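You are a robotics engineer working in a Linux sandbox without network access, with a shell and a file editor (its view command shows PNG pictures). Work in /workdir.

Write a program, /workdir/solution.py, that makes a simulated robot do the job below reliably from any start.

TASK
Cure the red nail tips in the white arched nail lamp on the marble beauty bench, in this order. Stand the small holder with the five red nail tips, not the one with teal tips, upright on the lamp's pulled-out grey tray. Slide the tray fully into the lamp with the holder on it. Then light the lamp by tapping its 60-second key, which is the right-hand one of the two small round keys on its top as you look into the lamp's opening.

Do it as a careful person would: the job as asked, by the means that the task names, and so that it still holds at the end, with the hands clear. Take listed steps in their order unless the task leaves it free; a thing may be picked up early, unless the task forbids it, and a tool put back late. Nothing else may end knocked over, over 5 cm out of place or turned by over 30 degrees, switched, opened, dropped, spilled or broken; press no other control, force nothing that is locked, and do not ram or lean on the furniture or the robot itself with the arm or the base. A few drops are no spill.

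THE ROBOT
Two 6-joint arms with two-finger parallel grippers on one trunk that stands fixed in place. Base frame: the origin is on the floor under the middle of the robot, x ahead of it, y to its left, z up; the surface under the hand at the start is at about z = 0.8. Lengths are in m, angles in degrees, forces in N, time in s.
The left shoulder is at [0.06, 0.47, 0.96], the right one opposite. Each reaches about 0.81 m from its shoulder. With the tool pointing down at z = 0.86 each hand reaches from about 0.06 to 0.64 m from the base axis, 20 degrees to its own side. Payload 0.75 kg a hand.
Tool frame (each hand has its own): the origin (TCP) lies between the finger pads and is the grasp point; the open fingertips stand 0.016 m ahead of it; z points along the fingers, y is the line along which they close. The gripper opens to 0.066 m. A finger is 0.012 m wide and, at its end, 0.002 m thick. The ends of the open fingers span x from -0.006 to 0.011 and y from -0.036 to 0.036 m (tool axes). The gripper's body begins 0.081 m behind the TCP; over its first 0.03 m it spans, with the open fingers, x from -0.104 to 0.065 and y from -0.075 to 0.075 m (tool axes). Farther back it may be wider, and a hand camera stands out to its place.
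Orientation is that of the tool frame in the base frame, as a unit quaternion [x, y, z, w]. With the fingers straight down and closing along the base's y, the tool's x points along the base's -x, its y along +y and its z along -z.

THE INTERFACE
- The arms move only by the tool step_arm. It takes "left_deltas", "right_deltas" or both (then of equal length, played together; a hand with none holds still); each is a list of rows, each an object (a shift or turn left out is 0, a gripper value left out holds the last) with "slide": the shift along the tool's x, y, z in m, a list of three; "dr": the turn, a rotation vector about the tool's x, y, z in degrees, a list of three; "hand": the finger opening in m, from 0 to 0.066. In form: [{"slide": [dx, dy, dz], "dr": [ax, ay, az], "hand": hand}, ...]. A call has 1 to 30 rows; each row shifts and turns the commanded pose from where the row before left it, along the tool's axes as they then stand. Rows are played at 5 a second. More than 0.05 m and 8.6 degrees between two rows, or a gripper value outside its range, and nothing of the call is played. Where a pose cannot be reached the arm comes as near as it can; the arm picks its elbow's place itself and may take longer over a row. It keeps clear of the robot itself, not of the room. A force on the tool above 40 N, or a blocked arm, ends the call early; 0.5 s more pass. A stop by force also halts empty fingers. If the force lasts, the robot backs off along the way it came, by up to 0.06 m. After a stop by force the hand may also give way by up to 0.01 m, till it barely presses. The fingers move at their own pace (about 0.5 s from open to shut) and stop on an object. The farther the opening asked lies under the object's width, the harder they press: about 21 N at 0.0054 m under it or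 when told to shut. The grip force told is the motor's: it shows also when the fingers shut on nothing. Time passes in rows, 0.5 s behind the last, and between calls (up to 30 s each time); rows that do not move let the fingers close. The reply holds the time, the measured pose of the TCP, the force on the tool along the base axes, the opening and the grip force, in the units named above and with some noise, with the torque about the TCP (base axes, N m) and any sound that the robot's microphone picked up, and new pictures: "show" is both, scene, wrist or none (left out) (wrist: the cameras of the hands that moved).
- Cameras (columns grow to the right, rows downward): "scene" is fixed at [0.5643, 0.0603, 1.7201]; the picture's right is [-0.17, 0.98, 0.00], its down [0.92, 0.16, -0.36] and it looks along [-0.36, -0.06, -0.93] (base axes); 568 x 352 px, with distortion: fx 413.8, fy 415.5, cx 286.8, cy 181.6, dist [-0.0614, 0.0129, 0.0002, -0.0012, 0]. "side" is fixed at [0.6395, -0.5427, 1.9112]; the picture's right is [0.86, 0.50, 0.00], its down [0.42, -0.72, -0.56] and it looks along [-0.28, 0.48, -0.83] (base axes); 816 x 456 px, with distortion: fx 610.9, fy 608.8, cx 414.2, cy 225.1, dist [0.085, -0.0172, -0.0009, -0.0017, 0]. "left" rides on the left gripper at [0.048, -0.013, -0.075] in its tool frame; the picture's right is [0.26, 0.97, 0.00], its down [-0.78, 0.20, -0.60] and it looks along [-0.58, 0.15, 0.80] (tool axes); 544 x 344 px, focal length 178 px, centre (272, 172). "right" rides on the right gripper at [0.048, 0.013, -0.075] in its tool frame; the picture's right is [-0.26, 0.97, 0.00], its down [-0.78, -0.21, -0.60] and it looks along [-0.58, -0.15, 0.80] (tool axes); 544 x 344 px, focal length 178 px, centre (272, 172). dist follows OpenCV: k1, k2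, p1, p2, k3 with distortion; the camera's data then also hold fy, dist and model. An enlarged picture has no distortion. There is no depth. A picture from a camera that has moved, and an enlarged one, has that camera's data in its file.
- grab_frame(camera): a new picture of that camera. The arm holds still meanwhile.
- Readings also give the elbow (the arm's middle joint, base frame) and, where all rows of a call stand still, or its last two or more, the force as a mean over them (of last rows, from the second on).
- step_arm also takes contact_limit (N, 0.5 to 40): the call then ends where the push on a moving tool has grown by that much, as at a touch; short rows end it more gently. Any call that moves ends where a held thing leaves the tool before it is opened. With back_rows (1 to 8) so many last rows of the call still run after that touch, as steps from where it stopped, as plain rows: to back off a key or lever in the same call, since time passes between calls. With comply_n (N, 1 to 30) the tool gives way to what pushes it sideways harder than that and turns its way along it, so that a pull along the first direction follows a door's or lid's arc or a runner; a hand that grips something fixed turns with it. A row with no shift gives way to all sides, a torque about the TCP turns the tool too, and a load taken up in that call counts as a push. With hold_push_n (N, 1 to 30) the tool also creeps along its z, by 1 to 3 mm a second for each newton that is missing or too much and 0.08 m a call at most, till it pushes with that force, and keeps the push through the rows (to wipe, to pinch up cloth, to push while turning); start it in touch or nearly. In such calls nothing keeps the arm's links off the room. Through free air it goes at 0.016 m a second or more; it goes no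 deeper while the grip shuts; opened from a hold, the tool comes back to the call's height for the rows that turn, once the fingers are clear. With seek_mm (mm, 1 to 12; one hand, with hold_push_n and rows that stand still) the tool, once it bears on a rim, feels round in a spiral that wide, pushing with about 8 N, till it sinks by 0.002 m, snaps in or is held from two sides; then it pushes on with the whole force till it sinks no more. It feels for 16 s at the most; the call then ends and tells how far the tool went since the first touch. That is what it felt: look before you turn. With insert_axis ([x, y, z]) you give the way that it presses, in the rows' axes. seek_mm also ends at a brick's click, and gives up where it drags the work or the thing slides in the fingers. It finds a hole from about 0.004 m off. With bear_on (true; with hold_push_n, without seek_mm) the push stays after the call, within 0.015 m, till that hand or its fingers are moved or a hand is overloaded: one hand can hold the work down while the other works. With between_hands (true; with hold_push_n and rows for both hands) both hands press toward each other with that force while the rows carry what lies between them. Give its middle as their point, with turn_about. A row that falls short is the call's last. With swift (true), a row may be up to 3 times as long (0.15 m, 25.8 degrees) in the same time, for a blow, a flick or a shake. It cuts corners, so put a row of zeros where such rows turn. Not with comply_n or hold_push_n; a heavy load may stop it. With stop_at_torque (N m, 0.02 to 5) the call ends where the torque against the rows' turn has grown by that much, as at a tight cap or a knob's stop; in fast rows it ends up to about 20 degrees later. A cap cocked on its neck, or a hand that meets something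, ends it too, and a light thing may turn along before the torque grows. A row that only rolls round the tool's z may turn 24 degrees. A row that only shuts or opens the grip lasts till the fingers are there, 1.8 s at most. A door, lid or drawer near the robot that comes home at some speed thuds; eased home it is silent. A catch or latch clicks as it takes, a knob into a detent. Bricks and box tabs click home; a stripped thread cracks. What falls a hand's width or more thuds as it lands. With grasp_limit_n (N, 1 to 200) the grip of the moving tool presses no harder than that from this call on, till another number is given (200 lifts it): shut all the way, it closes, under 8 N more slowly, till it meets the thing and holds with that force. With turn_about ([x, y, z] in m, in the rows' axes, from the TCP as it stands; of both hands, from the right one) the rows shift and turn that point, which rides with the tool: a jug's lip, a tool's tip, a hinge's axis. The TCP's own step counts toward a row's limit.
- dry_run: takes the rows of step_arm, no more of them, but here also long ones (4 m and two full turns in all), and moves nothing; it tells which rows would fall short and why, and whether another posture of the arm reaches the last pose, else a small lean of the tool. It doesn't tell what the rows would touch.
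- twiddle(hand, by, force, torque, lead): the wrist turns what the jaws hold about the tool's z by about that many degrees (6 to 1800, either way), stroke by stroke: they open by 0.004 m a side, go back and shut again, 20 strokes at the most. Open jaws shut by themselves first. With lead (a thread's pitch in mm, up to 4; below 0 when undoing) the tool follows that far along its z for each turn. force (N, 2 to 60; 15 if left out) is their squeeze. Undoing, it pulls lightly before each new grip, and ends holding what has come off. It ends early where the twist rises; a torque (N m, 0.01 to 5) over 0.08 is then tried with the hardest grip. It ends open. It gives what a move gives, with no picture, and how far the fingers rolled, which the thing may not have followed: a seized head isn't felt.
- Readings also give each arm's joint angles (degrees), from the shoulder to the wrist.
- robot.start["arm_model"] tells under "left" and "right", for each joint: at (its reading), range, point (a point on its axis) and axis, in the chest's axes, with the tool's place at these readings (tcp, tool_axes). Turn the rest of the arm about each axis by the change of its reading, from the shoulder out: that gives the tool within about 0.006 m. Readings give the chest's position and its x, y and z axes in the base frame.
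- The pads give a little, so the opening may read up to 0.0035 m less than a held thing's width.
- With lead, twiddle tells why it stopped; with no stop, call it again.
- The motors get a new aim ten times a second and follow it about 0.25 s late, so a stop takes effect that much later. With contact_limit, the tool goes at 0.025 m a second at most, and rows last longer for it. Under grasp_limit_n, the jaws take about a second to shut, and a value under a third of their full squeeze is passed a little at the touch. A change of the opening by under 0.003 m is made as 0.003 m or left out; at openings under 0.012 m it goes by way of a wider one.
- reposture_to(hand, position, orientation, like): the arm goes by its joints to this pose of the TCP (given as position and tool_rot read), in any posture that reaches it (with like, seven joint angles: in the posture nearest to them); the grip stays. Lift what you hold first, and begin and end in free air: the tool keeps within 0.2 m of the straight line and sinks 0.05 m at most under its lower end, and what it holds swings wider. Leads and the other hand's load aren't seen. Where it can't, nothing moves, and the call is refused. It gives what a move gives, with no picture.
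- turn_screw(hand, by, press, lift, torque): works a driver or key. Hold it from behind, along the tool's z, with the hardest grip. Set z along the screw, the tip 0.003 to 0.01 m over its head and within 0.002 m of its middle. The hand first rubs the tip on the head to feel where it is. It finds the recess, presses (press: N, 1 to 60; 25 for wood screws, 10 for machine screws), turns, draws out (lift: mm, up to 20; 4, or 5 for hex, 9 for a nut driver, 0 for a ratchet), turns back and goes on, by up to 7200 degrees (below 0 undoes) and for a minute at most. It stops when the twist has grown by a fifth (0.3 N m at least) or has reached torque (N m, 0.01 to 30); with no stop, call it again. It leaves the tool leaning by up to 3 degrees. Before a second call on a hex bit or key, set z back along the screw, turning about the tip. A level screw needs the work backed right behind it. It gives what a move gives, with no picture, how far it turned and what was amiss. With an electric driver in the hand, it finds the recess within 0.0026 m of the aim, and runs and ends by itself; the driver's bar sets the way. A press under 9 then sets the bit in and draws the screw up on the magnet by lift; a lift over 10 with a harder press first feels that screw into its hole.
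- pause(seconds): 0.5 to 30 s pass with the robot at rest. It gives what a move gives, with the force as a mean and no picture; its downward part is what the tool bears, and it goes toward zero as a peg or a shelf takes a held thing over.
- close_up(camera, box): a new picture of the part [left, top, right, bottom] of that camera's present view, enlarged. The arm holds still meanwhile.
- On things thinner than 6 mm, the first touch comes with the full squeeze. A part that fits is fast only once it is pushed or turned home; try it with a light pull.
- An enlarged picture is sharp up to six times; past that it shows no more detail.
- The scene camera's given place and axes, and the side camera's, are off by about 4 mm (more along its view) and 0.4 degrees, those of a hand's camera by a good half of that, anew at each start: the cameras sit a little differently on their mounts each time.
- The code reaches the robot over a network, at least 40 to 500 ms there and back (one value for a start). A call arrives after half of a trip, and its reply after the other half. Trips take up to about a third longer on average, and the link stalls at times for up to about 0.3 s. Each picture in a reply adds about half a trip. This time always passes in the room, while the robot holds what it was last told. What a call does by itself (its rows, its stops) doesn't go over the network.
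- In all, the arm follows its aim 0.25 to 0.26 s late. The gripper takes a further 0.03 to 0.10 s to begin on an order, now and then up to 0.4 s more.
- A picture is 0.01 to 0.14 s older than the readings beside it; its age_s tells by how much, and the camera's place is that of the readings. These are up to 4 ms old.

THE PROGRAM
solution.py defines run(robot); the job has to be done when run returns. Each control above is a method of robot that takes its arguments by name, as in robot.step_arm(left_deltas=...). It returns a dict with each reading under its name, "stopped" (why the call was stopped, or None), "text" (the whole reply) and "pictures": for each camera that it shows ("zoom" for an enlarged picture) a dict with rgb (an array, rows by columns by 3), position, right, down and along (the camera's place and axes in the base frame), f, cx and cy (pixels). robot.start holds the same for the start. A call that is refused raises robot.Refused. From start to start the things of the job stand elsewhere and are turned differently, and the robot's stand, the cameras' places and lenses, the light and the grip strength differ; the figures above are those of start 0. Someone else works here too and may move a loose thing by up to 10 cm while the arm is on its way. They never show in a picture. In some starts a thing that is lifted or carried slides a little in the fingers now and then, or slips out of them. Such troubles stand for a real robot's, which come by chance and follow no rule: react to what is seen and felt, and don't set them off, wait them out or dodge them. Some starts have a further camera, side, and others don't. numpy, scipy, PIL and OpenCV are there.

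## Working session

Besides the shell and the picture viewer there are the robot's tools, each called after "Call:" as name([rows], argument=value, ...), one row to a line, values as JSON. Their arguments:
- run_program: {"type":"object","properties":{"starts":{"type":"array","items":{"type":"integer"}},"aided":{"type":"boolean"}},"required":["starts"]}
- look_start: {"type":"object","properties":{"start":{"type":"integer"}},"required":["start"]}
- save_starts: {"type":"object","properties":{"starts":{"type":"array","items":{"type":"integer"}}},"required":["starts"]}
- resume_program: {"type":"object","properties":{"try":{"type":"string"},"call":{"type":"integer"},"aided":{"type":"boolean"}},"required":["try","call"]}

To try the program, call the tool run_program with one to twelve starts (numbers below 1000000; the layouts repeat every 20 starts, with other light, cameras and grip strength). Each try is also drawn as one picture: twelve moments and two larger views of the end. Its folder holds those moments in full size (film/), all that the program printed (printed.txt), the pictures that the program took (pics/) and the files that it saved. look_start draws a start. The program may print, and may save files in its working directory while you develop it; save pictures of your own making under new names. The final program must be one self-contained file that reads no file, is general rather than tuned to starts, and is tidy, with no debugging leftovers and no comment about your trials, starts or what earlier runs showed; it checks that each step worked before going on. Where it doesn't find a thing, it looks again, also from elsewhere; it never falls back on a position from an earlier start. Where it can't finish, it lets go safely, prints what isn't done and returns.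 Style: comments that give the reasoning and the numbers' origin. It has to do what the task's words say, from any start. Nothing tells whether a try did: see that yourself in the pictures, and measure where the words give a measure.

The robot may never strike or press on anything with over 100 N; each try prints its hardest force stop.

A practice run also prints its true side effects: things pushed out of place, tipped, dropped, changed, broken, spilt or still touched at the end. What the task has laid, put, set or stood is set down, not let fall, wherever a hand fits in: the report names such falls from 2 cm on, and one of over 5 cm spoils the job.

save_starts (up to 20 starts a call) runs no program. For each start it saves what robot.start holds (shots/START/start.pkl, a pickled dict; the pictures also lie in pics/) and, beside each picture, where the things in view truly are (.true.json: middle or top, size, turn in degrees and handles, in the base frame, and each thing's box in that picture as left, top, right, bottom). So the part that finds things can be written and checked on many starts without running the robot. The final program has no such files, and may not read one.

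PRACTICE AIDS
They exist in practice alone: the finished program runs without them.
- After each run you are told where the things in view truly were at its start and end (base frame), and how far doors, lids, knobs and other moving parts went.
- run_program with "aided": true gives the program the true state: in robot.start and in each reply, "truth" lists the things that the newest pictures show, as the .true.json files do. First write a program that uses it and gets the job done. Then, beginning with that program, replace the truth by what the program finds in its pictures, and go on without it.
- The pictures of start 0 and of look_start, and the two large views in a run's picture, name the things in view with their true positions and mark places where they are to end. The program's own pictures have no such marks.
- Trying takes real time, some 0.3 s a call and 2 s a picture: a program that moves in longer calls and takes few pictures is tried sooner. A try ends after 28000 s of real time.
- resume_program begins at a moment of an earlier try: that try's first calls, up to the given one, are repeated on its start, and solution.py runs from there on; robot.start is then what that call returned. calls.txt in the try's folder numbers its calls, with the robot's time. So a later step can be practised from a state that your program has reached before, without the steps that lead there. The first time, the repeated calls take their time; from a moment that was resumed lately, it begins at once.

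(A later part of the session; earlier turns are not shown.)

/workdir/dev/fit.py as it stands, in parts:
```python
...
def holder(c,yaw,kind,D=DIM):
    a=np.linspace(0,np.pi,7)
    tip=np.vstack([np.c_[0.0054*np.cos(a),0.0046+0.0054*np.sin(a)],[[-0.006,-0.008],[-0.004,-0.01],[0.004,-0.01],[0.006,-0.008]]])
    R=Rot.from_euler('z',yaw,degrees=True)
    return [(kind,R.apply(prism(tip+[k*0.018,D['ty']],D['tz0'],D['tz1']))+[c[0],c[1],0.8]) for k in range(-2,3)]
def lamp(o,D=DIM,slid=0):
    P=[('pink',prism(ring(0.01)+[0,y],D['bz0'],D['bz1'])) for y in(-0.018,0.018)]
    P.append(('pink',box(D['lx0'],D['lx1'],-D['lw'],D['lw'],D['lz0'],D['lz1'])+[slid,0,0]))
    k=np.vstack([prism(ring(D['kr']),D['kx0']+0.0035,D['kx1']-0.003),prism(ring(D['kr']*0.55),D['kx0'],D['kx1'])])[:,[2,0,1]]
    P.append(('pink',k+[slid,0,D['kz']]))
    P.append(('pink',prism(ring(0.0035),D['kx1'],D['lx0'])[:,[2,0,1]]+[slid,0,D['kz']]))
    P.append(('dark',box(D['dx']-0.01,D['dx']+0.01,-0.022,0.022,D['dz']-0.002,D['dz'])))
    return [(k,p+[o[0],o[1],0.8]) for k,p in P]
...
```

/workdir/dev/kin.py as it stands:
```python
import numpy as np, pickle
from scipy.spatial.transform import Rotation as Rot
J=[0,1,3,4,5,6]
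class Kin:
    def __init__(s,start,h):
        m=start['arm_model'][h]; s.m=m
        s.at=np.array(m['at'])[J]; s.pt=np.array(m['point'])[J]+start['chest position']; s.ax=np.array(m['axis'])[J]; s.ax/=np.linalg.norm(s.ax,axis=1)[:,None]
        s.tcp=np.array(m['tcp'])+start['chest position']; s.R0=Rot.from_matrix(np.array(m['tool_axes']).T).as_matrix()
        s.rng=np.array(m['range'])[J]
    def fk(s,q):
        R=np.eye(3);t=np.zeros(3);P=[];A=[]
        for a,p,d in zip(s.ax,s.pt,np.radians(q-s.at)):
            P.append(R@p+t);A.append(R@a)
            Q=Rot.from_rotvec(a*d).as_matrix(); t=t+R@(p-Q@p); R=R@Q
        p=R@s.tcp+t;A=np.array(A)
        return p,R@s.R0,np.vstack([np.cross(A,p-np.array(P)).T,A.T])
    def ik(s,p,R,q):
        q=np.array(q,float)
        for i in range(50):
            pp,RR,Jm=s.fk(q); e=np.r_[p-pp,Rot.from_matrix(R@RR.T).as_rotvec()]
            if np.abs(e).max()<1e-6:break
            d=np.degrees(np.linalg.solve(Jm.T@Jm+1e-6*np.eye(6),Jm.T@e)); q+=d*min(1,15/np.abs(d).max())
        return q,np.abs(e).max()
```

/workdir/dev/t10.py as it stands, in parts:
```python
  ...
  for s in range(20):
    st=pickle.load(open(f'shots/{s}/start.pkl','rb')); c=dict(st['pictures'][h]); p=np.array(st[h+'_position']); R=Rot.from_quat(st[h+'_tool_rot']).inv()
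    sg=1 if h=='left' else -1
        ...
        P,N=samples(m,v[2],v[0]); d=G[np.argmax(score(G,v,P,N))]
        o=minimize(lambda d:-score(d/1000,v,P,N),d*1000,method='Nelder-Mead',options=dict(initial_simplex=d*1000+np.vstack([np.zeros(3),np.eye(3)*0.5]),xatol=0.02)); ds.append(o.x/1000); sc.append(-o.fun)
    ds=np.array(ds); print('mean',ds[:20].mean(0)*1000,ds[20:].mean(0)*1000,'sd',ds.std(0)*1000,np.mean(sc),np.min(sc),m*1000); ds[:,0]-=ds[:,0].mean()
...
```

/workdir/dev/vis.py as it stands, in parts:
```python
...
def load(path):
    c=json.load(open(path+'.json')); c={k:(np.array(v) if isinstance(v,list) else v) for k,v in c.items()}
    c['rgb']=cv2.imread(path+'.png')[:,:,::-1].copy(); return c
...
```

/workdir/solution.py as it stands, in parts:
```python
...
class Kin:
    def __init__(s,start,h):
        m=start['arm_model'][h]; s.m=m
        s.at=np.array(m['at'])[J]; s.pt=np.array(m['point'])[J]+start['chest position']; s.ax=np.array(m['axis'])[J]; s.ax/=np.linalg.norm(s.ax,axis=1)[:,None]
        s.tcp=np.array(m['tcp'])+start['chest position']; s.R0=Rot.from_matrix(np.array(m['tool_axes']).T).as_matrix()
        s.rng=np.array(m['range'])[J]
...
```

Call:
run_program(starts=[2,3,6])

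```text
start 2: the program ran to its end; ended at 149 s after 70 calls; force stops 3, the hardest at 56 N; side effects: none; picture: runs/004_start2/film.png
truly, at the start (base frame, m): nail tip stand middle [0.397, 0.092, 0.812], turned -5.0 degrees; nail lamp tray inside top [0.425, -0.01, 0.809], turned -90.0 degrees; nail lamp tray middle [0.424, -0.01, 0.808], slid to 0.115 (shut 0.0, open 0.115); nail lamp sixty second button middle [0.53, -0.028, 0.901], slid to -0.0 (shut 0.0, open 0.003); nail tip stand middle [0.29, 0.061, 0.812], turned -90.0 degrees; ultraviolet steriliser start button middle [0.458, 0.21, 0.846], slid to -0.0 (shut 0.0, open 0.003); wax pot middle [0.34, -0.29, 0.851], turned -90.0 degrees; wax warmer power switch middle [0.455, -0.25, 0.855], turned to -7.0 degrees (shut -7.0, open 7.0); hair slide middle [0.29, 0.29, 0.806], turned -90.0 degrees; nail lamp thirty second button middle [0.53, 0.008, 0.901], slid to -0.0 (shut 0.0, open 0.003); face brush middle [0.36, 0.29, 0.807], turned -90.0 degrees; wax warmer heat dial middle [0.429, -0.32, 0.824], turned to 0.0 degrees (shut 0.0, open 90.0); nail lamp middle [0.567, -0.01, 0.851], turned -90.0 degrees; ultraviolet steriliser lid middle [0.539, 0.29, 0.866], turned to -0.0 degrees (shut 0.0, open 100.0); ultraviolet steriliser middle [0.521, 0.29, 0.829], turned -90.0 degrees; wax warmer middle [0.535, -0.29, 0.842], turned -90.0 degrees
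truly, at the end (base frame, m): nail tip stand middle [0.397, 0.092, 0.812], turned -5.0 degrees; nail lamp tray inside top [0.425, -0.01, 0.809], turned -90.0 degrees; nail lamp tray middle [0.424, -0.01, 0.808], slid to 0.115 (shut 0.0, open 0.115); nail lamp sixty second button middle [0.53, -0.028, 0.901], slid to -0.0 (shut 0.0, open 0.003); wax pot middle [0.34, -0.29, 0.851], turned -90.0 degrees; cosmetics fridge power switch middle [0.415, 0.54, 1.097], turned to 7.0 degrees (shut -7.0, open 7.0); hair slide middle [0.29, 0.29, 0.806], turned -90.0 degrees; face brush middle [0.36, 0.29, 0.807], turned -90.0 degrees; wax warmer heat dial middle [0.429, -0.32, 0.824], turned to 0.0 degrees (shut 0.0, open 90.0); heated roller middle [0.33, -0.56, 0.833], turned -90.0 degrees; wax warmer power switch middle [0.455, -0.25, 0.855], turned to -7.0 degrees (shut -7.0, open 7.0); cosmetics fridge door middle [0.405, 0.609, 0.94], turned to 0.0 degrees (shut 0.0, open 110.0); ultraviolet steriliser start button middle [0.458, 0.21, 0.846], slid to -0.0 (shut 0.0, open 0.003); gel eye mask middle [0.3, 0.59, 0.806], turned -90.0 degrees; ultraviolet steriliser middle [0.521, 0.29, 0.829], turned -90.0 degrees; ultraviolet steriliser lid middle [0.539, 0.29, 0.866], turned to -0.0 degrees (shut 0.0, open 100.0)
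truly, parts that move: nail lamp tray slides from 0 (shut) to 115 (open) mm: 115 at the start, 115 to 115 on the way, 115 at the end; nail lamp sixty second button slides from 0 (shut) to 3 (open) mm: -0 at the start, -0 to -0 on the way, -0 at the end; ultraviolet steriliser start button slides from 0 (shut) to 3 (open) mm: -0 at the start, -0 to -0 on the way, -0 at the end; wax warmer power switch turns from -7 (shut) to 7 (open) degrees: -7 at the start, -7 to -7 on the way, -7 at the end; nail lamp thirty second button slides from 0 (shut) to 3 (open) mm: -0 at the start, -0 to -0 on the way, -0 at the end; wax warmer heat dial turns from 0 (shut) to 90 (open) degrees: 0 at the start, 0 to 0 on the way, 0 at the end; ultraviolet steriliser lid turns from 0 (shut) to 100 (open) degrees: -0 at the start, -0 to -0 on the way, -0 at the end; cosmetics fridge power switch turns from -7 (shut) to 7 (open) degrees: 7 at the start, 7 to 7 on the way, 7 at the end
as was asked; the commanded pose now lies on the row's line, as far along as the tool got"]
time: 125.5
left_position: [0.1999, 0.35, 1.0767]
left_tool_rot: [0.0, 1.0, 0.005, -0.004]
left_ft_force: [-0.8, 1.6, 0.0]
left_wrist_torque: [-0.07, 0.12, -0.01]
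left_finger_gap: 0.0659
left_finger_force: 0.0
left_joint angles: [40.8, -32.5, 0.0, 116.5, -0.2, 96.9, 40.7]
left_elbow: [-0.0241, 0.5431, 1.2449]
right_position: [0.2304, -0.1994, 0.8191]
right_tool_rot: [-0.376, 0.91, 0.067, 0.163]
right_ft_force: [-1.4, 0.5, 5.6]
right_wrist_torque: [-0.03, 0.08, 0.08]
right_finger_gap: 0.0
right_finger_force: 25.8
right_joint angles: [61.3, 4.7, 0.0, 141.0, -20.8, 15.9, 35.4]
right_elbow: [0.1001, -0.3971, 1.254]
right joints allow a turn about the tool's z of: [140.0, -210.0]
chest position: [-0.0002, -0.0001, 0.96]
chest axes: [[1.0, 0.0, 0.0002], [0.0, 1.0, 0.0], [-0.0002, 0.0, 1.0]]
stopped in row 11 (right hand): the force on the tool changed by as much as was asked; the commanded pose now lies on the row's line, as far along as the tool got
press right [ 0.23 -0.2   0.81] stopped in row 3 (right hand): the force on the tool passed its limit at 56 N (the readings are from after the stop); the commanded pose is now the measured one ['time: 138.6', "right joints allow a turn about the tool's z of: [140.0, -210.0]", 'stops so far: 1, the hardest at 56 N', 'stopped in row 3 (right hand): the force on the tool passed its limit at 56 N (the readings are from after the stop); the commanded pose is now the measured one']
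press right [ 0.23  -0.2    0.798] stopped in row 3 (right hand): the force on the tool passed its limit at 48 N (the readings are from after the stop); the commanded pose is now the measured one ['time: 141.1', "right joints allow a turn about the tool's z of: [130.0, -210.0]", 'stops so far: 2, the hardest at 56 N', 'stopped in row 3 (right hand): the force on the tool passed its limit at 48 N (the readings are from after the stop); the commanded pose is now the measured one']
press right [ 0.23  -0.2    0.786] stopped in row 2 (right hand): the force on the tool passed its limit at 50 N (the readings are from after the stop); the commanded pose is now the measured one ['time: 143.5', "right joints allow a turn about the tool's z of: [130.0, -220.0]", 'stops so far: 3, the hardest at 56 N', 'stopped in row 2 (right hand): the force on the tool passed its limit at 50 N (the readings are from after the stop); the commanded pose is now the measured one']

start 3: the program ran to its end; ended at 155 s after 70 calls; force stops 3, the hardest at 75 N; side effects: none; picture: runs/004_start3/film.png
truly, at the start (base frame, m): nail tip stand middle [0.337, 0.159, 0.812], turned -19.0 degrees; nail lamp tray inside top [0.425, -0.01, 0.809], turned -90.0 degrees; nail lamp tray middle [0.424, -0.01, 0.808], slid to 0.115 (shut 0.0, open 0.115); nail lamp sixty second button middle [0.53, -0.028, 0.901], slid to -0.0 (shut 0.0, open 0.003); ultraviolet steriliser start button middle [0.458, 0.21, 0.846], slid to -0.0 (shut 0.0, open 0.003); hair slide middle [0.29, 0.29, 0.806], turned -90.0 degrees; face brush middle [0.36, 0.29, 0.807], turned -90.0 degrees; wax pot middle [0.34, -0.29, 0.851], turned -90.0 degrees; nail tip stand middle [0.29, 0.054,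 0.812], turned -90.0 degrees; wax warmer power switch middle [0.455, -0.25, 0.855], turned to -7.0 degrees (shut -7.0, open 7.0); ultraviolet steriliser lid middle [0.539, 0.29, 0.866], turned to -0.0 degrees (shut 0.0, open 100.0); nail lamp thirty second button middle [0.53, 0.008, 0.901], slid to -0.0 (shut 0.0, open 0.003); ultraviolet steriliser middle [0.521, 0.29, 0.829], turned -90.0 degrees; wax warmer heat dial middle [0.429, -0.32, 0.824], turned to 0.0 degrees (shut 0.0, open 90.0); cosmetics fridge power switch middle [0.415, 0.54, 1.097], turned to 7.0 degrees (shut -7.0, open 7.0); nail lamp middle [0.567, -0.01, 0.851], turned -90.0 degrees
truly, at the end (base frame, m): nail tip stand middle [0.337, 0.159, 0.812], turned -19.0 degrees; nail lamp tray inside top [0.425, -0.01, 0.809], turned -90.0 degrees; nail lamp tray middle [0.424, -0.01, 0.808], slid to 0.115 (shut 0.0, open 0.115); nail lamp sixty second button middle [0.53, -0.028, 0.901], slid to -0.0 (shut 0.0, open 0.003); cosmetics fridge power switch middle [0.415, 0.54, 1.097], turned to 7.0 degrees (shut -7.0, open 7.0); wax pot middle [0.34, -0.29, 0.851], turned -90.0 degrees; hair slide middle [0.29, 0.29, 0.806], turned -90.0 degrees; face brush middle [0.36, 0.29, 0.807], turned -90.0 degrees; wax warmer heat dial middle [0.429, -0.32, 0.824], turned to 0.0 degrees (shut 0.0, open 90.0); heated roller middle [0.33, -0.56, 0.833], turned -90.0 degrees; cosmetics fridge door middle [0.405, 0.609, 0.94], turned to 0.0 degrees (shut 0.0, open 110.0); wax warmer power switch middle [0.455, -0.25, 0.855], turned to -7.0 degrees (shut -7.0, open 7.0); gel eye mask middle [0.3, 0.59, 0.806], turned -90.0 degrees; ultraviolet steriliser start button middle [0.458, 0.21, 0.846], slid to -0.0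 (shut 0.0, open 0.003); ultraviolet steriliser middle [0.521, 0.29, 0.829], turned -90.0 degrees; ultraviolet steriliser lid middle [0.539, 0.29, 0.866], turned to -0.0 degrees (shut 0.0, open 100.0)
truly, parts that move: nail lamp tray slides from 0 (shut) to 115 (open) mm: 115 at the start, 115 to 115 on the way, 115 at the end; nail lamp sixty second button slides from 0 (shut) to 3 (open) mm: -0 at the start, -0 to -0 on the way, -0 at the end; ultraviolet steriliser start button slides from 0 (shut) to 3 (open) mm: -0 at the start, -0 to -0 on the way, -0 at the end; wax warmer power switch turns from -7 (shut) to 7 (open) degrees: -7 at the start, -7 to -7 on the way, -7 at the end; ultraviolet steriliser lid turns from 0 (shut) to 100 (open) degrees: -0 at the start, -0 to -0 on the way, -0 at the end; nail lamp thirty second button slides from 0 (shut) to 3 (open) mm: -0 at the start, -0 to -0 on the way, -0 at the end; wax warmer heat dial turns from 0 (shut) to 90 (open) degrees: 0 at the start, 0 to 0 on the way, 0 at the end; cosmetics fridge power switch turns from -7 (shut) to 7 (open) degrees: 7 at the start, 7 to 7 on the way, 7 at the end
y as much as was asked; the commanded pose now lies on the row's line, as far along as the tool got"]
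time: 131.2
left_position: [0.1997, 0.3497, 1.0769]
left_tool_rot: [0.002, 1.0, 0.005, -0.004]
left_ft_force: [-0.7, 1.8, -0.1]
left_wrist_torque: [0.04, 0.08, -0.01]
left_finger_gap: 0.066
left_finger_force: 0.1
left_joint angles: [40.8, -32.5, 0.0, 116.5, -0.1, 96.9, 40.6]
left_elbow: [-0.0241, 0.5431, 1.245]
right_position: [0.2305, -0.1997, 0.8183]
right_tool_rot: [-0.379, 0.909, 0.066, 0.162]
right_ft_force: [-2.4, -4.5, -2.8]
right_wrist_torque: [0.43, -0.12, 0.12]
right_finger_gap: 0.0
right_finger_force: 25.5
right_joint angles: [61.2, 4.8, 0.0, 141.0, -20.6, 15.9, 34.8]
right_elbow: [0.101, -0.3961, 1.254]
right joints allow a turn about the tool's z of: [140.0, -210.0]
chest position: [0.0, -0.0, 0.96]
chest axes: [[1.0, 0.0, 0.0], [0.0, 1.0, 0.0], [0.0, 0.0, 1.0]]
stopped in row 11 (right hand): the force on the tool changed by as much as was asked; the commanded pose now lies on the row's line, as far along as the tool got
press right [ 0.23  -0.2    0.804] stopped in row 2 (right hand): the force on the tool passed its limit at 75 N (the readings are from after the stop); the commanded pose is now the measured one ['time: 146.1', "right joints allow a turn about the tool's z of: [140.0, -210.0]", 'stops so far: 1, the hardest at 75 N', 'stopped in row 2 (right hand): the force on the tool passed its limit at 75 N (the readings are from after the stop); the commanded pose is now the measured one']
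press right [ 0.23  -0.2    0.792] stopped in row 3 (right hand): the force on the tool passed its limit at 48 N (the readings are from after the stop); the commanded pose is now the measured one ['time: 148.5', "right joints allow a turn about the tool's z of: [140.0, -210.0]", 'stops so far: 2, the hardest at 75 N', 'stopped in row 3 (right hand): the force on the tool passed its limit at 48 N (the readings are from after the stop); the commanded pose is now the measured one']
press right [ 0.23 -0.2   0.78] stopped in row 3 (right hand): the force on the tool passed its limit at 49 N (the readings are from after the stop); the commanded pose is now the measured one ['time: 151.0', "right joints allow a turn about the tool's z of: [130.0, -220.0]", 'stops so far: 3, the hardest at 75 N', 'stopped in row 3 (right hand): the force on the tool passed its limit at 49 N (the readings are from after the stop); the commanded pose is now the measured one']

start 6: the program ran to its end; ended at 146 s after 70 calls; force stops 3, the hardest at 49 N; side effects: none; picture: runs/004_start6/film.png
truly, at the start (base frame, m): nail tip stand middle [0.265, 0.182, 0.812], turned -50.0 degrees; nail lamp tray inside top [0.425, -0.01, 0.809], turned -90.0 degrees; nail lamp tray middle [0.424, -0.01, 0.808], slid to 0.115 (shut 0.0, open 0.115); nail lamp sixty second button middle [0.53, -0.028, 0.901], slid to -0.0 (shut 0.0, open 0.003); ultraviolet steriliser start button middle [0.458, 0.21, 0.846], slid to -0.0 (shut 0.0, open 0.003); nail tip stand middle [0.29, 0.032, 0.812], turned -90.0 degrees; hair slide middle [0.29, 0.29, 0.806], turned -90.0 degrees; face brush middle [0.36, 0.29, 0.807], turned -90.0 degrees; nail lamp thirty second button middle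 [0.53, 0.008, 0.901], slid to -0.0 (shut 0.0, open 0.003); ultraviolet steriliser lid middle [0.539, 0.29, 0.866], turned to -0.0 degrees (shut 0.0, open 100.0); ultraviolet steriliser middle [0.521, 0.29, 0.829], turned -90.0 degrees; wax pot middle [0.34, -0.29, 0.851], turned -90.0 degrees; wax warmer power switch middle [0.455, -0.25, 0.855], turned to -7.0 degrees (shut -7.0, open 7.0); nail lamp middle [0.567, -0.01, 0.851], turned -90.0 degrees; cosmetics fridge power switch middle [0.415, 0.54, 1.097], turned to 7.0 degrees (shut -7.0, open 7.0); wax warmer middle [0.535, -0.29, 0.842], turned -90.0 degrees
truly, at the end (base frame, m): nail tip stand middle [0.265, 0.182, 0.812], turned -50.0 degrees; nail lamp tray inside top [0.425, -0.01, 0.809], turned -90.0 degrees; nail lamp tray middle [0.424, -0.01, 0.808], slid to 0.115 (shut 0.0, open 0.115); nail lamp sixty second button middle [0.53, -0.028, 0.901], slid to -0.0 (shut 0.0, open 0.003); wax pot middle [0.34, -0.29, 0.851], turned -90.0 degrees; hair slide middle [0.29, 0.29, 0.806], turned -90.0 degrees; cosmetics fridge power switch middle [0.415, 0.54, 1.097], turned to 7.0 degrees (shut -7.0, open 7.0); face brush middle [0.36, 0.29, 0.807], turned -90.0 degrees; wax warmer heat dial middle [0.43, -0.32, 0.824], turned to 0.0 degrees (shut 0.0, open 90.0); heated roller middle [0.33, -0.56, 0.833], turned -90.0 degrees; wax warmer power switch middle [0.455, -0.25, 0.855], turned to -7.0 degrees (shut -7.0, open 7.0); cosmetics fridge door middle [0.405, 0.609, 0.94], turned to 0.0 degrees (shut 0.0, open 110.0); ultraviolet steriliser start button middle [0.458, 0.21, 0.846], slid to -0.0 (shut 0.0, open 0.003); gel eye mask middle [0.3, 0.59, 0.806], turned -90.0 degrees; ultraviolet steriliser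 middle [0.521, 0.29, 0.829], turned -90.0 degrees; ultraviolet steriliser lid middle [0.539, 0.29, 0.866], turned to -0.0 degrees (shut 0.0, open 100.0)
truly, parts that move: nail lamp tray slides from 0 (shut) to 115 (open) mm: 115 at the start, 115 to 115 on the way, 115 at the end; nail lamp sixty second button slides from 0 (shut) to 3 (open) mm: -0 at the start, -0 to -0 on the way, -0 at the end; ultraviolet steriliser start button slides from 0 (shut) to 3 (open) mm: -0 at the start, -0 to -0 on the way, -0 at the end; nail lamp thirty second button slides from 0 (shut) to 3 (open) mm: -0 at the start, -0 to -0 on the way, -0 at the end; ultraviolet steriliser lid turns from 0 (shut) to 100 (open) degrees: -0 at the start, -0 to -0 on the way, -0 at the end; wax warmer power switch turns from -7 (shut) to 7 (open) degrees: -7 at the start, -7 to -7 on the way, -7 at the end; cosmetics fridge power switch turns from -7 (shut) to 7 (open) degrees: 7 at the start, 7 to 7 on the way, 7 at the end; cosmetics fridge door turns from 0 (shut) to 110 (open) degrees: 0 at the start, 0 to 0 on the way, 0 at the end
 as was asked; the commanded pose now lies on the row's line, as far along as the tool got"]
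time: 124.0
left_position: [0.2002, 0.35, 1.0772]
left_tool_rot: [-0.002, 1.0, 0.004, -0.003]
left_ft_force: [1.1, -0.3, -0.5]
left_wrist_torque: [0.02, 0.02, 0.04]
left_finger_gap: 0.0661
left_finger_force: 0.1
left_joint angles: [40.8, -32.7, 0.0, 116.5, -0.2, 96.8, 40.9]
left_elbow: [-0.025, 0.543, 1.2452]
right_position: [0.2309, -0.1998, 0.8182]
right_tool_rot: [-0.378, 0.909, 0.065, 0.16]
right_ft_force: [-2.3, -5.3, 0.7]
right_wrist_torque: [0.26, -0.06, 0.12]
right_finger_gap: 0.0
right_finger_force: 25.7
right_joint angles: [61.2, 4.8, 0.0, 140.8, -20.2, 16.1, 34.5]
right_elbow: [0.101, -0.396, 1.2538]
right joints allow a turn about the tool's z of: [140.0, -210.0]
chest position: [-0.0002, 0.0001, 0.96]
chest axes: [[1.0, 0.0, 0.0001], [0.0, 1.0, 0.0], [-0.0001, 0.0, 1.0]]
stopped in row 10 (right hand): the force on the tool changed by as much as was asked; the commanded pose now lies on the row's line, as far along as the tool got
press right [ 0.23 -0.2   0.81] stopped in row 3 (right hand): the force on the tool passed its limit at 49 N (the readings are from after the stop); the commanded pose is now the measured one ['time: 136.3', "right joints allow a turn about the tool's z of: [140.0, -210.0]", 'stops so far: 1, the hardest at 49 N', 'stopped in row 3 (right hand): the force on the tool passed its limit at 49 N (the readings are from after the stop); the commanded pose is now the measured one']
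press right [ 0.23  -0.2    0.798] stopped in row 3 (right hand): the force on the tool passed its limit at 49 N (the readings are from after the stop); the commanded pose is now the measured one ['time: 138.5', "right joints allow a turn about the tool's z of: [140.0, -210.0]", 'stops so far: 2, the hardest at 49 N', 'stopped in row 3 (right hand): the force on the tool passed its limit at 49 N (the readings are from after the stop); the commanded pose is now the measured one']
press right [ 0.23  -0.2    0.786] stopped in row 3 (right hand): the force on the tool passed its limit at 43 N (the readings are from after the stop); the commanded pose is now the measured one ['time: 140.8', "right joints allow a turn about the tool's z of: [130.0, -220.0]", 'stops so far: 3, the hardest at 49 N', 'stopped in row 3 (right hand): the force on the tool passed its limit at 43 N (the readings are from after the stop); the commanded pose is now the measured one']
```

```bash
cd /workdir; cat > dev/t3.py <<'E'
import sys; sys.path.insert(0,'dev')
from kin import *
np.set_printoptions(precision=2,suppress=True,linewidth=200,floatmode='fixed',sign=' ')
ALL=[]
for run in sys.argv[1:]:
  L=pickle.load(open(run+'/log.pkl','rb')); st=L[0][4]
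  K={h:Kin(st,h) for h in('left','right')}; last={h:np.array(st[h+'_joint angles'])[J] for h in K}; lp={}
  for tag,h,p,R,r in L[1:]:
    q=np.array(r[h+'_joint angles'])[J]; qc,_=K[h].ik(p,R,q)
    if tag=='free':
        p0,R0=lp[h]; f=0.2; qb,_=K[h].ik(p+(p0-p)*f,R@Rot.from_rotvec(Rot.from_matrix(R.T@R0).as_rotvec()*f).as_matrix(),qc)
        ALL.append((run,h,q,qc-qb,qc-q,K[h]))
    elif run==sys.argv[1] and tag!='in': print(tag,h[0],'cmd z %.3f'%p[2],r[h+'_position'],'cmd-q',qc-q,'F',r[h+'_ft_force'],r['stopped'] is not None)
    lp[h]=(p,R)
def feats(K,q):
    p,R,Jm=K.fk(q); w=p-R[:,2]*0.15; w=np.array(w)
    # vertical lever of each joint on the hand's mass
    Jw=Jm[:3]+np.cross(Jm[3:].T,w-p).T
    return Jw[2]
for run in sys.argv[1:]:
 for h in('left','right'):
  A=[a for a in ALL if a[0]==run and a[1]==h]; o=''
  for j in range(6):
    for s in(1,-1):
        e=np.array([a[4][j] for a in A if s*a[3][j]>0.5]); o+=' %5.2f(%.2f)'%(e.mean(),e.std())
    o+=' |'
  print(run[-6:],h[0],o)
for j in(1,2):
  for s in(1,-1):
    for run in sys.argv[1:]:
        A=[a for a in ALL if a[0]==run and s*a[3][j]>0.5]; X=np.array([[1,feats(a[5],a[2])[j]] for a in A]); y=np.array([a[4][j] for a in A]); c=np.linalg.lstsq(X,y,rcond=None)[0]
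        print(j,s,run[-6:],c,'res %.2f'%(X@c-y).std(),'lever',X[:,1].min().round(2),X[:,1].max().round(2))
E
python3 dev/t3.py runs/004_start2 runs/004_start3 runs/004_start6; head -c 1500 runs/004_start2/printed.txt | tail -c 900; head -8 runs/004_start2/calls.txt;  tail -22 runs/004_start2/calls.txt | head -8
```

```text
sync l cmd z 1.080 [0.2025, 0.3469, 1.0774] cmd-q [-0.36 -1.21  0.25  0.03  0.18 -0.30] F [7.5, -8.2, 4.5] False
sync r cmd z 1.080 [0.203, -0.3469, 1.0773] cmd-q [-0.10 -1.28  0.36  0.03  0.16 -0.05] F [7.8, 8.1, 5.5] False
sync l cmd z 1.080 [0.2026, 0.3475, 1.077] cmd-q [-0.46 -1.11  0.15  0.33  0.28 -0.40] F [6.5, -7.5, 5.3] False
sync r cmd z 0.880 [0.2298, -0.2011, 0.8721] cmd-q [ 0.14 -1.51  0.03 -0.22  0.32  0.33] F [8.3, 11.4, -5.8] False
shut r cmd z 0.850 [0.2304, -0.2014, 0.8505] cmd-q [ 0.34  0.24 -0.20 -0.47  0.06  0.94] F [0.7, 3.0, 8.4] False
touch r cmd z 0.780 [0.2304, -0.1994, 0.8191] cmd-q [ -0.06   8.22   0.82 -21.48  -7.75  21.87] F [-1.4, 0.5, 5.6] True
zero r cmd z 0.780 [0.2304, -0.1994, 0.8192] cmd-q [ -0.06   8.32   0.82 -21.48  -7.75  21.87] F [-1.2, 0.9, 3.5] False
up r cmd z 0.850 [0.2296, -0.2033, 0.8789] cmd-q [ 0.34  4.94  2.20 -3.77 -7.94  4.44] F [-1.0, -0.2, -12.4] False
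down r cmd z 0.820 [0.2333, -0.1963, 0.864] cmd-q [ 0.24  7.62  2.71 -7.17 -9.03  7.79] F [1.7, 1.8, 9.4] False
sync r cmd z 0.880 [0.2272, -0.2066, 0.8672] cmd-q [ 0.14 -1.61 -0.87  0.08  0.22 -0.27] F [0.5, -1.7, -12.3] False
press r cmd z 0.840 [0.2294, -0.2023, 0.8399] cmd-q [ 0.14  0.26 -0.42 -0.17 -0.06  0.16] F [0.2, 3.5, 9.1] False
press r cmd z 0.834 [0.2293, -0.2021, 0.8334] cmd-q [ 0.14  0.18 -0.30 -0.04  0.06  0.11] F [1.0, 2.8, 8.9] False
press r cmd z 0.828 [0.2298, -0.2016, 0.8281] cmd-q [ 0.14  0.24 -0.32  0.01 -0.01 -0.28] F [2.2, 2.7, 8.0] False
press r cmd z 0.822 [0.2299, -0.2015, 0.8232] cmd-q [ 0.04  0.42 -0.16 -0.23 -0.38  0.04] F [2.4, 1.9, 8.0] False
press r cmd z 0.816 [0.2302, -0.2008, 0.8191] cmd-q [ 0.04  0.72 -0.14 -0.03 -0.52 -0.19] F [-2.8, -2.7, 20.8] False
press r cmd z 0.810 [0.2314, -0.2014, 0.8198] cmd-q [ 0.14  2.05 -0.04 -0.75 -1.65  0.69] F [1.7, 1.2, 2.5] True
press r cmd z 0.804 [0.2323, -0.1995, 0.8192] cmd-q [ 0.04  3.10  0.03 -1.18 -1.94  0.89] F [-5.2, -4.3, 21.1] False
press r cmd z 0.798 [0.2321, -0.1995, 0.8193] cmd-q [-0.16  4.38 -0.13 -2.63 -3.01  2.51] F [-2.1, 0.1, 9.3] True
press r cmd z 0.792 [0.2328, -0.1989, 0.8189] cmd-q [-0.36  5.67 -0.21 -3.77 -3.62  3.32] F [-8.6, -5.3, 24.5] False
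press r cmd z 0.786 [0.2325, -0.1989, 0.819] cmd-q [-0.56  7.09 -0.33 -6.93 -4.58  6.54] F [-2.5, 0.7, 9.0] True
press r cmd z 0.780 [0.2332, -0.1974, 0.8192] cmd-q [-0.66  8.32 -0.38 -9.48 -4.95  8.87] F [-9.9, -7.0, 20.7] False
up r cmd z 0.950 [0.2264, -0.2054, 0.9749] cmd-q [-1.06  3.72  1.44  1.57 -4.42 -2.11] F [0.9, 0.9, -10.6] False
sync r cmd z 1.080 [0.2007, -0.3491, 1.0719] cmd-q [-0.30 -0.98 -0.94  0.23  0.56  0.15] F [1.0, 2.5, -9.5] False
start2 l   0.13(0.19) -0.19(0.16) | -0.59(0.43) -2.45(0.29) |  0.11(0.23) -0.57(0.45) |  0.10(0.15) -0.26(0.15) |  0.13(0.28) -0.09(0.21) |  0.17(0.21) -0.22(0.27) |
start2 r   0.11(0.16) -0.22(0.17) | -0.11(0.19) -1.97(0.36) | -0.20(0.34) -1.33(0.33) |  0.27(0.33) -0.00(0.14) |  0.59(0.26) -0.01(0.19) |  0.06(0.25) -0.36(0.38) |
start3 l   0.08(0.13) -0.16(0.12) | -0.20(0.23) -2.08(0.19) | -0.17(0.25) -1.02(0.46) |  0.05(0.14) -0.22(0.13) |  0.30(0.34) -0.06(0.12) |  0.19(0.13) -0.11(0.20) |
start3 r   0.08(0.14) -0.20(0.14) | -0.33(0.22) -2.10(0.34) | -0.04(0.29) -0.84(0.28) |  0.28(0.30) -0.02(0.17) |  0.27(0.30) -0.41(0.24) |  0.10(0.14) -0.36(0.34) |
start6 l   0.11(0.09) -0.25(0.13) | -0.18(0.18) -2.06(0.37) | -0.05(0.38) -0.83(0.22) |  0.12(0.13) -0.20(0.19) |  0.18(0.17) -0.14(0.25) |  0.22(0.29) -0.31(0.25) |
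start6 r   0.12(0.19) -0.12(0.13) | -0.41(0.47) -2.17(0.47) | -0.18(0.20) -0.88(0.64) |  0.11(0.12) -0.22(0.25) |  0.36(0.38) -0.20(0.21) |  0.35(0.28) -0.31(0.18) |
1 1 start2 [ 0.36  1.50] res 0.41 lever -0.53 -0.39
1 1 start3 [ 0.05  0.68] res 0.23 lever -0.57 -0.34
1 1 start6 [-0.00  0.63] res 0.38 lever -0.55 -0.4
1 -1 start2 [-0.01  5.42] res 0.27 lever -0.5 -0.33
1 -1 start3 [-0.62  3.68] res 0.20 lever -0.49 -0.32
1 -1 start6 [ 0.29  5.95] res 0.26 lever -0.5 -0.31
2 1 start2 [ 0.39  1.49] res 0.33 lever -0.31 -0.25
2 1 start3 [ 1.41  5.29] res 0.27 lever -0.31 -0.26
2 1 start6 [-1.43 -4.58] res 0.32 lever -0.31 -0.27
2 -1 start2 [ -5.84 -16.27] res 0.54 lever -0.32 -0.29
2 -1 start3 [ 0.61  5.14] res 0.39 lever -0.31 -0.28
2 -1 start6 [ 0.92  5.89] res 0.47 lever -0.31 -0.28
0208, -0.54, 1.247]
chest position: [0.0, -0.0001, 0.96]
chest axes: [[1.0, 0.0, 0.0], [0.0, 1.0, 0.0], [0.0, 0.0, 1.0]]
touch right [ 0.23 -0.2   0.78] stopped in row 11 (right hand): the force on the tool changed by as much as was asked; the commanded pose now lies on the row's line, as far along as the tool got ['time: 125.5', "right joints allow a turn about the tool's z of: [140.0, -210.0]", "stopped in row 11 (right hand): the force on the tool changed by as much as was asked; the commanded pose now lies on the row's line, as far along as the tool got"]
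time: 125.5
left_position: [0.1999, 0.35, 1.0767]
left_tool_rot: [0.0, 1.0, 0.005, -0.004]
left_ft_force: [-0.8, 1.6, 0.0]
left_wrist_torque: [-0.07, 0.12, -0.01]
left_finger_gap: 0.0659
left_finger_force: 0.0
left_joint angles: [40.8, -32.5, 0.0, 116.5, -0.2, 96.9, 40.7]
left_elbow: [-0.0241, 0.5431, 1.2449]
right_position: [0.23041 1.7 s reposture_to
2 3.5 s reposture_to
3 3.7 s grab_frame
4 7.0 s step_arm
5 9.3 s step_arm
6 11.0 s step_arm
7 13.2 s step_arm
8 17.5 s step_arm
49 115.7 s step_arm
50 119.3 s step_arm
51 121.0 s reposture_to
52 122.5 s step_arm
53 125.5 s step_arm
54 126.8 s step_arm
55 128.4 s step_arm
56 129.9 s step_arm
```

```bash
cd /workdir; cat > dev/main.py <<'E'
"""Stand the red nail tips on the lamp's tray, slide the tray in, tap the 60 s key.

The fixed cameras tell roughly where things are.  The arms' own readings are some
millimetres and degrees off, so each arm first calibrates itself by looking at the lamp,
and every step is aimed and then checked with the hand's camera.  All looking is done by
fitting the outlines of the coloured parts to the picture.

Lengths are in m.  Poses are 4 x 4 matrices in the base frame unless said otherwise.
"""
from collections import namedtuple
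from itertools import product

import cv2
import numpy as np
from numpy.linalg import inv, norm
from scipy.ndimage import map_coordinates
from scipy.optimize import least_squares, minimize
from scipy.spatial.transform import Rotation

DEG = np.pi / 180
BENCH = 0.8  # height of the work top, as given; the calibration takes up what it is off


class Trouble(Exception):
    """A step did not work.  The job backs off, looks again and tries anew."""


# --------------------------------------------------------------------------- poses

def pose(shift=(0, 0, 0), turn=(0, 0, 0)):
    """The pose with this origin and this rotation vector (rad)."""
    matrix = np.eye(4)
    matrix[:3, :3] = cv2.Rodrigues(np.array(turn, float))[0]
    matrix[:3, 3] = shift
    return matrix


def nudge(six):
    return pose(six[:3], six[3:6])


def apply(matrix, points):
    return np.asarray(points) @ matrix[:3, :3].T + matrix[:3, 3]


def raised(matrix, height):
    return pose((0, 0, height)) @ matrix


def difference(start, end):
    """Shift and rotation vector that lead from one pose to another, in the outer axes."""
    turn = Rotation.from_matrix(end[:3, :3] @ start[:3, :3].T).as_rotvec()
    return np.r_[end[:3, 3] - start[:3, 3], turn]


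def line(start, end, step=0.02, turn=5 * DEG):
    """Evenly spaced poses on the straight way from start (left out) to end."""
    way = difference(start, end)
    count = int(max(norm(way[:3]) / step, norm(way[3:]) / turn)) + 1
    poses = []
    for part in np.arange(1, count + 1) / count:
        poses.append(pose(turn=part * way[3:]) @ start)
        poses[-1][:3, 3] = start[:3, 3] + part * way[:3]
    return poses


def heading_of(matrix):
    return np.arctan2(matrix[1, 0], matrix[0, 0])


def lean_of(matrix):
    return np.arccos(np.clip(matrix[2, 2], -1, 1))


# --------------------------------------------------------------------------- shapes
# The sizes were measured on enlarged pictures.  A part is a colour and the corners of a
# convex body; a block is two opposite corners.

def ring(radius):
    angles = np.linspace(0, 2 * np.pi, 16, endpoint=False)
    return radius * np.c_[np.cos(angles), np.sin(angles)]


def prism(outline, bottom, top):
    return np.vstack([np.c_[outline, np.full(len(outline), z)] for z in (bottom, top)])


def corners(block):
    return np.array(list(product(*zip(*block))))


def lattice(block, step):
    """Points all through a block, at most a step apart."""
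    return np.array(list(product(*(np.linspace(low, high, int((high - low) / step) + 2)
                                   for low, high in zip(*block)))))


# A holder: the origin is the middle of its underside, x runs along the row of tips.
HOLDER_WIDTH = 0.032
HOLDER_BLOCK = ((-0.048, -0.016, 0.0), (0.048, 0.016, 0.026))
TIPS_HEIGHT = 0.026
NAIL = np.vstack([ring(0.0054)[:9] + (0, 0.0066),
                  [(-0.006, -0.006), (-0.004, -0.008), (0.004, -0.008), (0.006, -0.006)]])
TIPS = {colour: [(colour, prism(NAIL + (0.018 * k, 0), 0.0247, TIPS_HEIGHT))
                 for k in range(-2, 3)] for colour in ("red", "teal")}

# The lamp: the origin is on the bench under the point between the keys, x leads into the
# opening and y to the left of one who looks into it.
LAMP_BLOCK = ((-0.040, -0.104, 0.0), (0.114, 0.104, 0.104))
KEY_60 = np.array([0.0, -0.018, 0.104])
DISPLAY_BLOCK = ((0.041, -0.022, 0.1013), (0.061, 0.022, 0.1033))
LAMP_TOP = [("pink", prism(ring(0.01) + (0, y), 0.100, 0.104)) for y in (-0.018, 0.018)]
LAMP_TOP.append(("black", corners(DISPLAY_BLOCK)))

# The tray, in the lamp's axes when it is pulled out; it slides in along x.
TRAVEL = 0.115
FLOOR = 0.009
PLATE_BLOCK = ((-0.165, -0.074, 0.0), (-0.040, 0.074, FLOOR))
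LIP_BLOCK = ((-0.1712, -0.074, 0.006), (-0.1648, 0.074, 0.018))
KNOB_BLOCK = ((-0.1915, -0.0085, 0.0), (-0.1712, 0.0085, 0.0225))
KNOB_HEAD = np.vstack([prism(ring(0.0084), -0.188, -0.183), prism(ring(0.0046), -0.1915, -0.18)])
KNOB_STEM = prism(ring(0.0035), -0.18, -0.1712)
TRAY_FRONT = [("pink", corners(LIP_BLOCK))] + [("pink", piece[:, [2, 0, 1]] + (0, 0, 0.014))
                                               for piece in (KNOB_HEAD, KNOB_STEM)]

# The gripper, in the tool's axes.  A finger is given by sections: z, x from, x to, thickness.
FINGER = np.array([(0.016, -0.0013, 0.0087, 0.0015), (-0.004, -0.0046, 0.015, 0.004),
                   (-0.030, -0.012, 0.024, 0.022), (-0.060, -0.020, 0.034, 0.040)])
FINGERTIP = np.array([0.0037, 0.0, 0.016])  # the middle of the shut fingers' end
HALF_TIP = 0.005
GRIPPER_BODY = lattice(((-0.104, -0.075, -0.111), (0.065, 0.075, -0.078)), 0.017)
WIDE = 0.066


def hand_pose(fingertip, heading, tilt):
    """The tool with its fingertips at a point, tilted from straight down toward a heading."""
    turned = pose(fingertip, (0, 0, heading * DEG)) @ pose(turn=(0, np.pi - tilt * DEG, 0))
    return turned @ pose(-FINGERTIP)


def finger(side, opening, sections=FINGER):
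    return np.array([(x, side * (opening / 2 + y), z) for z, left, right, thick in sections
                     for x in (left, (left + right) / 2, right) for y in (0, thick)])


def hand_points(opening):
    """Points all over the gripper, for judging how near it comes to things."""
    depths = np.linspace(FINGER[-1, 0], FINGER[0, 0], 20)
    sections = np.transpose([np.interp(depths, FINGER[::-1, 0], row) for row in FINGER[::-1].T])
    return np.vstack([GRIPPER_BODY] + [finger(side, opening, sections) for side in (-1, 1)])


def clearance(points, obstacles):
    """The least distance of the points from any (pose, block); below 0 if one is inside."""
    least = np.inf
    for place, (low, high) in obstacles:
        local = apply(inv(place), points)
        beyond = np.maximum(low - local, local - high)
        distance = norm(np.maximum(beyond, 0), axis=1) + np.minimum(beyond.max(axis=1), 0)
        least = min(least, distance.min())
    return least


# --------------------------------------------------------------------------- seeing

# values and covariance: what was fitted; seen: the share of the outline that is in view;
# matched: the share of that which lies on an edge of the right colour.
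Fit = namedtuple("Fit", "values covariance seen matched")


def trusted(fit):
    return fit.seen > 0.4 and fit.matched > 0.72


def spread(*deviations):
    return np.diag(np.hstack(deviations) ** 2)


class View:
    """One picture, split into the colours that matter."""

    def __init__(self, picture):
        self.picture = picture
        self.pose = pose(picture["position"])
        axes = np.transpose([picture[name] for name in ("right", "down", "along")])
        self.pose[:3, :3] = Rotation.from_matrix(axes).as_matrix()
        self.rgb = rgb = cv2.GaussianBlur(picture["rgb"].astype(np.float32), (0, 0), 0.8)
        self.size = np.array(rgb.shape[1::-1])
        light = rgb.max(axis=2)
        self.light = light = light / max(np.percentile(light, 80), 1)
        # This mix of logarithms is blind to shade and to the marble's brown veins, and its
        # median over the bright parts is the camera's colour cast.  It is about 0.15 on the
        # lamp's pink parts, over 1 on red tips and near -1 on teal ones.
        tint = np.log(rgb + 10) @ np.float32([1, -1.7, 0.7])
        self.tint = tint = tint - np.median(tint[light >= min(0.75, light.max())])
        red = (tint > 0.6) & (light > 0.2) & (rgb[..., 0] > 1.5 * rgb[..., 2])
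        near_red = cv2.dilate(red.astype(np.uint8), np.ones((7, 7))) > 0
        self.masks = {"red": red, "teal": (tint < -0.4) & (light > 0.2),
                      "pink": (tint > 0.075) & (light > 0.2) & ~near_red,
                      "black": (light < 0.35) | (tint > 0.3)}
        self.hidden = np.zeros(light.shape, bool)

    def project(self, points):
        """Pixel indices (column, row) of points that are given in the camera's axes."""
        lens = self.picture
        depth = np.maximum(points[..., 2], 0.005)
        x, y = points[..., 0] / depth, points[..., 1] / depth
        if "dist" in lens:
            k1, k2, p1, p2, k3 = lens["dist"]
            r2 = np.minimum(x * x + y * y, 2.0)
            grow = 1 + r2 * (k1 + r2 * (k2 + r2 * k3))
            x, y = (x * grow + 2 * p1 * x * y + p2 * (r2 + 2 * x * x),
                    y * grow + 2 * p2 * x * y + p1 * (r2 + 2 * y * y))
        return np.stack([lens["cx"] + lens["f"] * x,
                         lens["cy"] + lens.get("fy", lens["f"]) * y], axis=-1) - 0.5

    def paint(self, bodies):
        """The mask that convex bodies (camera's axes) cover."""
        mask = np.zeros(self.hidden.shape, np.uint8)
        for body in bodies:
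            eighths = np.round(8 * np.clip(self.project(body), -4000, 4000)).astype(np.int32)
            cv2.fillConvexPoly(mask, cv2.convexHull(eighths), 1, shift=3)
        return mask

    def hide(self, bodies):
        self.hidden |= cv2.dilate(self.paint(bodies), np.ones((7, 7))) > 0

    def sample(self, image, points):
        """The image's values at a grid of points (camera's axes)."""
        at = self.project(points).astype(np.float32)
        return cv2.remap(image.astype(np.float32), at[..., 0], at[..., 1], cv2.INTER_LINEAR)

    def search(self, camera, parts, mask):
        """The likeliest places for a thing that stands on the bench, the best first.

        The mask is seen from straight above, in the plane of the parts' tops, and compared
        with their plan at every heading."""
        cell, half = 0.002, 36
        height = BENCH + max(body[:, 2].max() for _, body in parts)
        x, y = np.meshgrid(np.arange(0.05, 0.85, cell), np.arange(-0.6, 0.6, cell))
        above = self.sample(mask & ~self.hidden,
                            apply(inv(camera), np.dstack([x, y, np.full_like(x, height)])))
        best, best_heading = np.zeros(x.shape), np.zeros(x.shape)
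        for heading in np.arange(0, 360, 6) * DEG:
            plan = np.zeros((2 * half + 1,) * 2, np.uint8)
            for _, body in parts:
                cells = apply(pose(turn=(0, 0, heading)), body)[:, :2] / cell + half
                cv2.fillConvexPoly(plan, cv2.convexHull(np.int32(8 * cells)), 1, shift=3)
            around = cv2.dilate(plan, np.ones((11, 11))) - plan
            kernel = plan / plan.sum() - around / around.sum()
            score = cv2.filter2D(above, -1, kernel, borderType=cv2.BORDER_CONSTANT)
            best_heading[score > best] = heading
            best = np.maximum(best, score)
        places = []
        while len(places) < 3 and best.max() > 0.2:
            at = np.unravel_index(best.argmax(), best.shape)
            places.append(pose((x[at], y[at], BENCH), (0, 0, best_heading[at])))
            best[np.hypot(x - x[at], y - y[at]) < 0.04] = 0
        return places

    def outline(self, groups, places):
        """Points on the parts' visible outlines, their groups and colours, and the share seen."""
        hulls = []
        for group, (parts, place) in enumerate(zip(groups, places)):
            for colour, body in parts:
                pixels = self.project(apply(place, body)).astype(np.float32)
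                order = cv2.convexHull(pixels, returnPoints=False).ravel()
                hulls.append((group, colour, body[order], pixels[order]))
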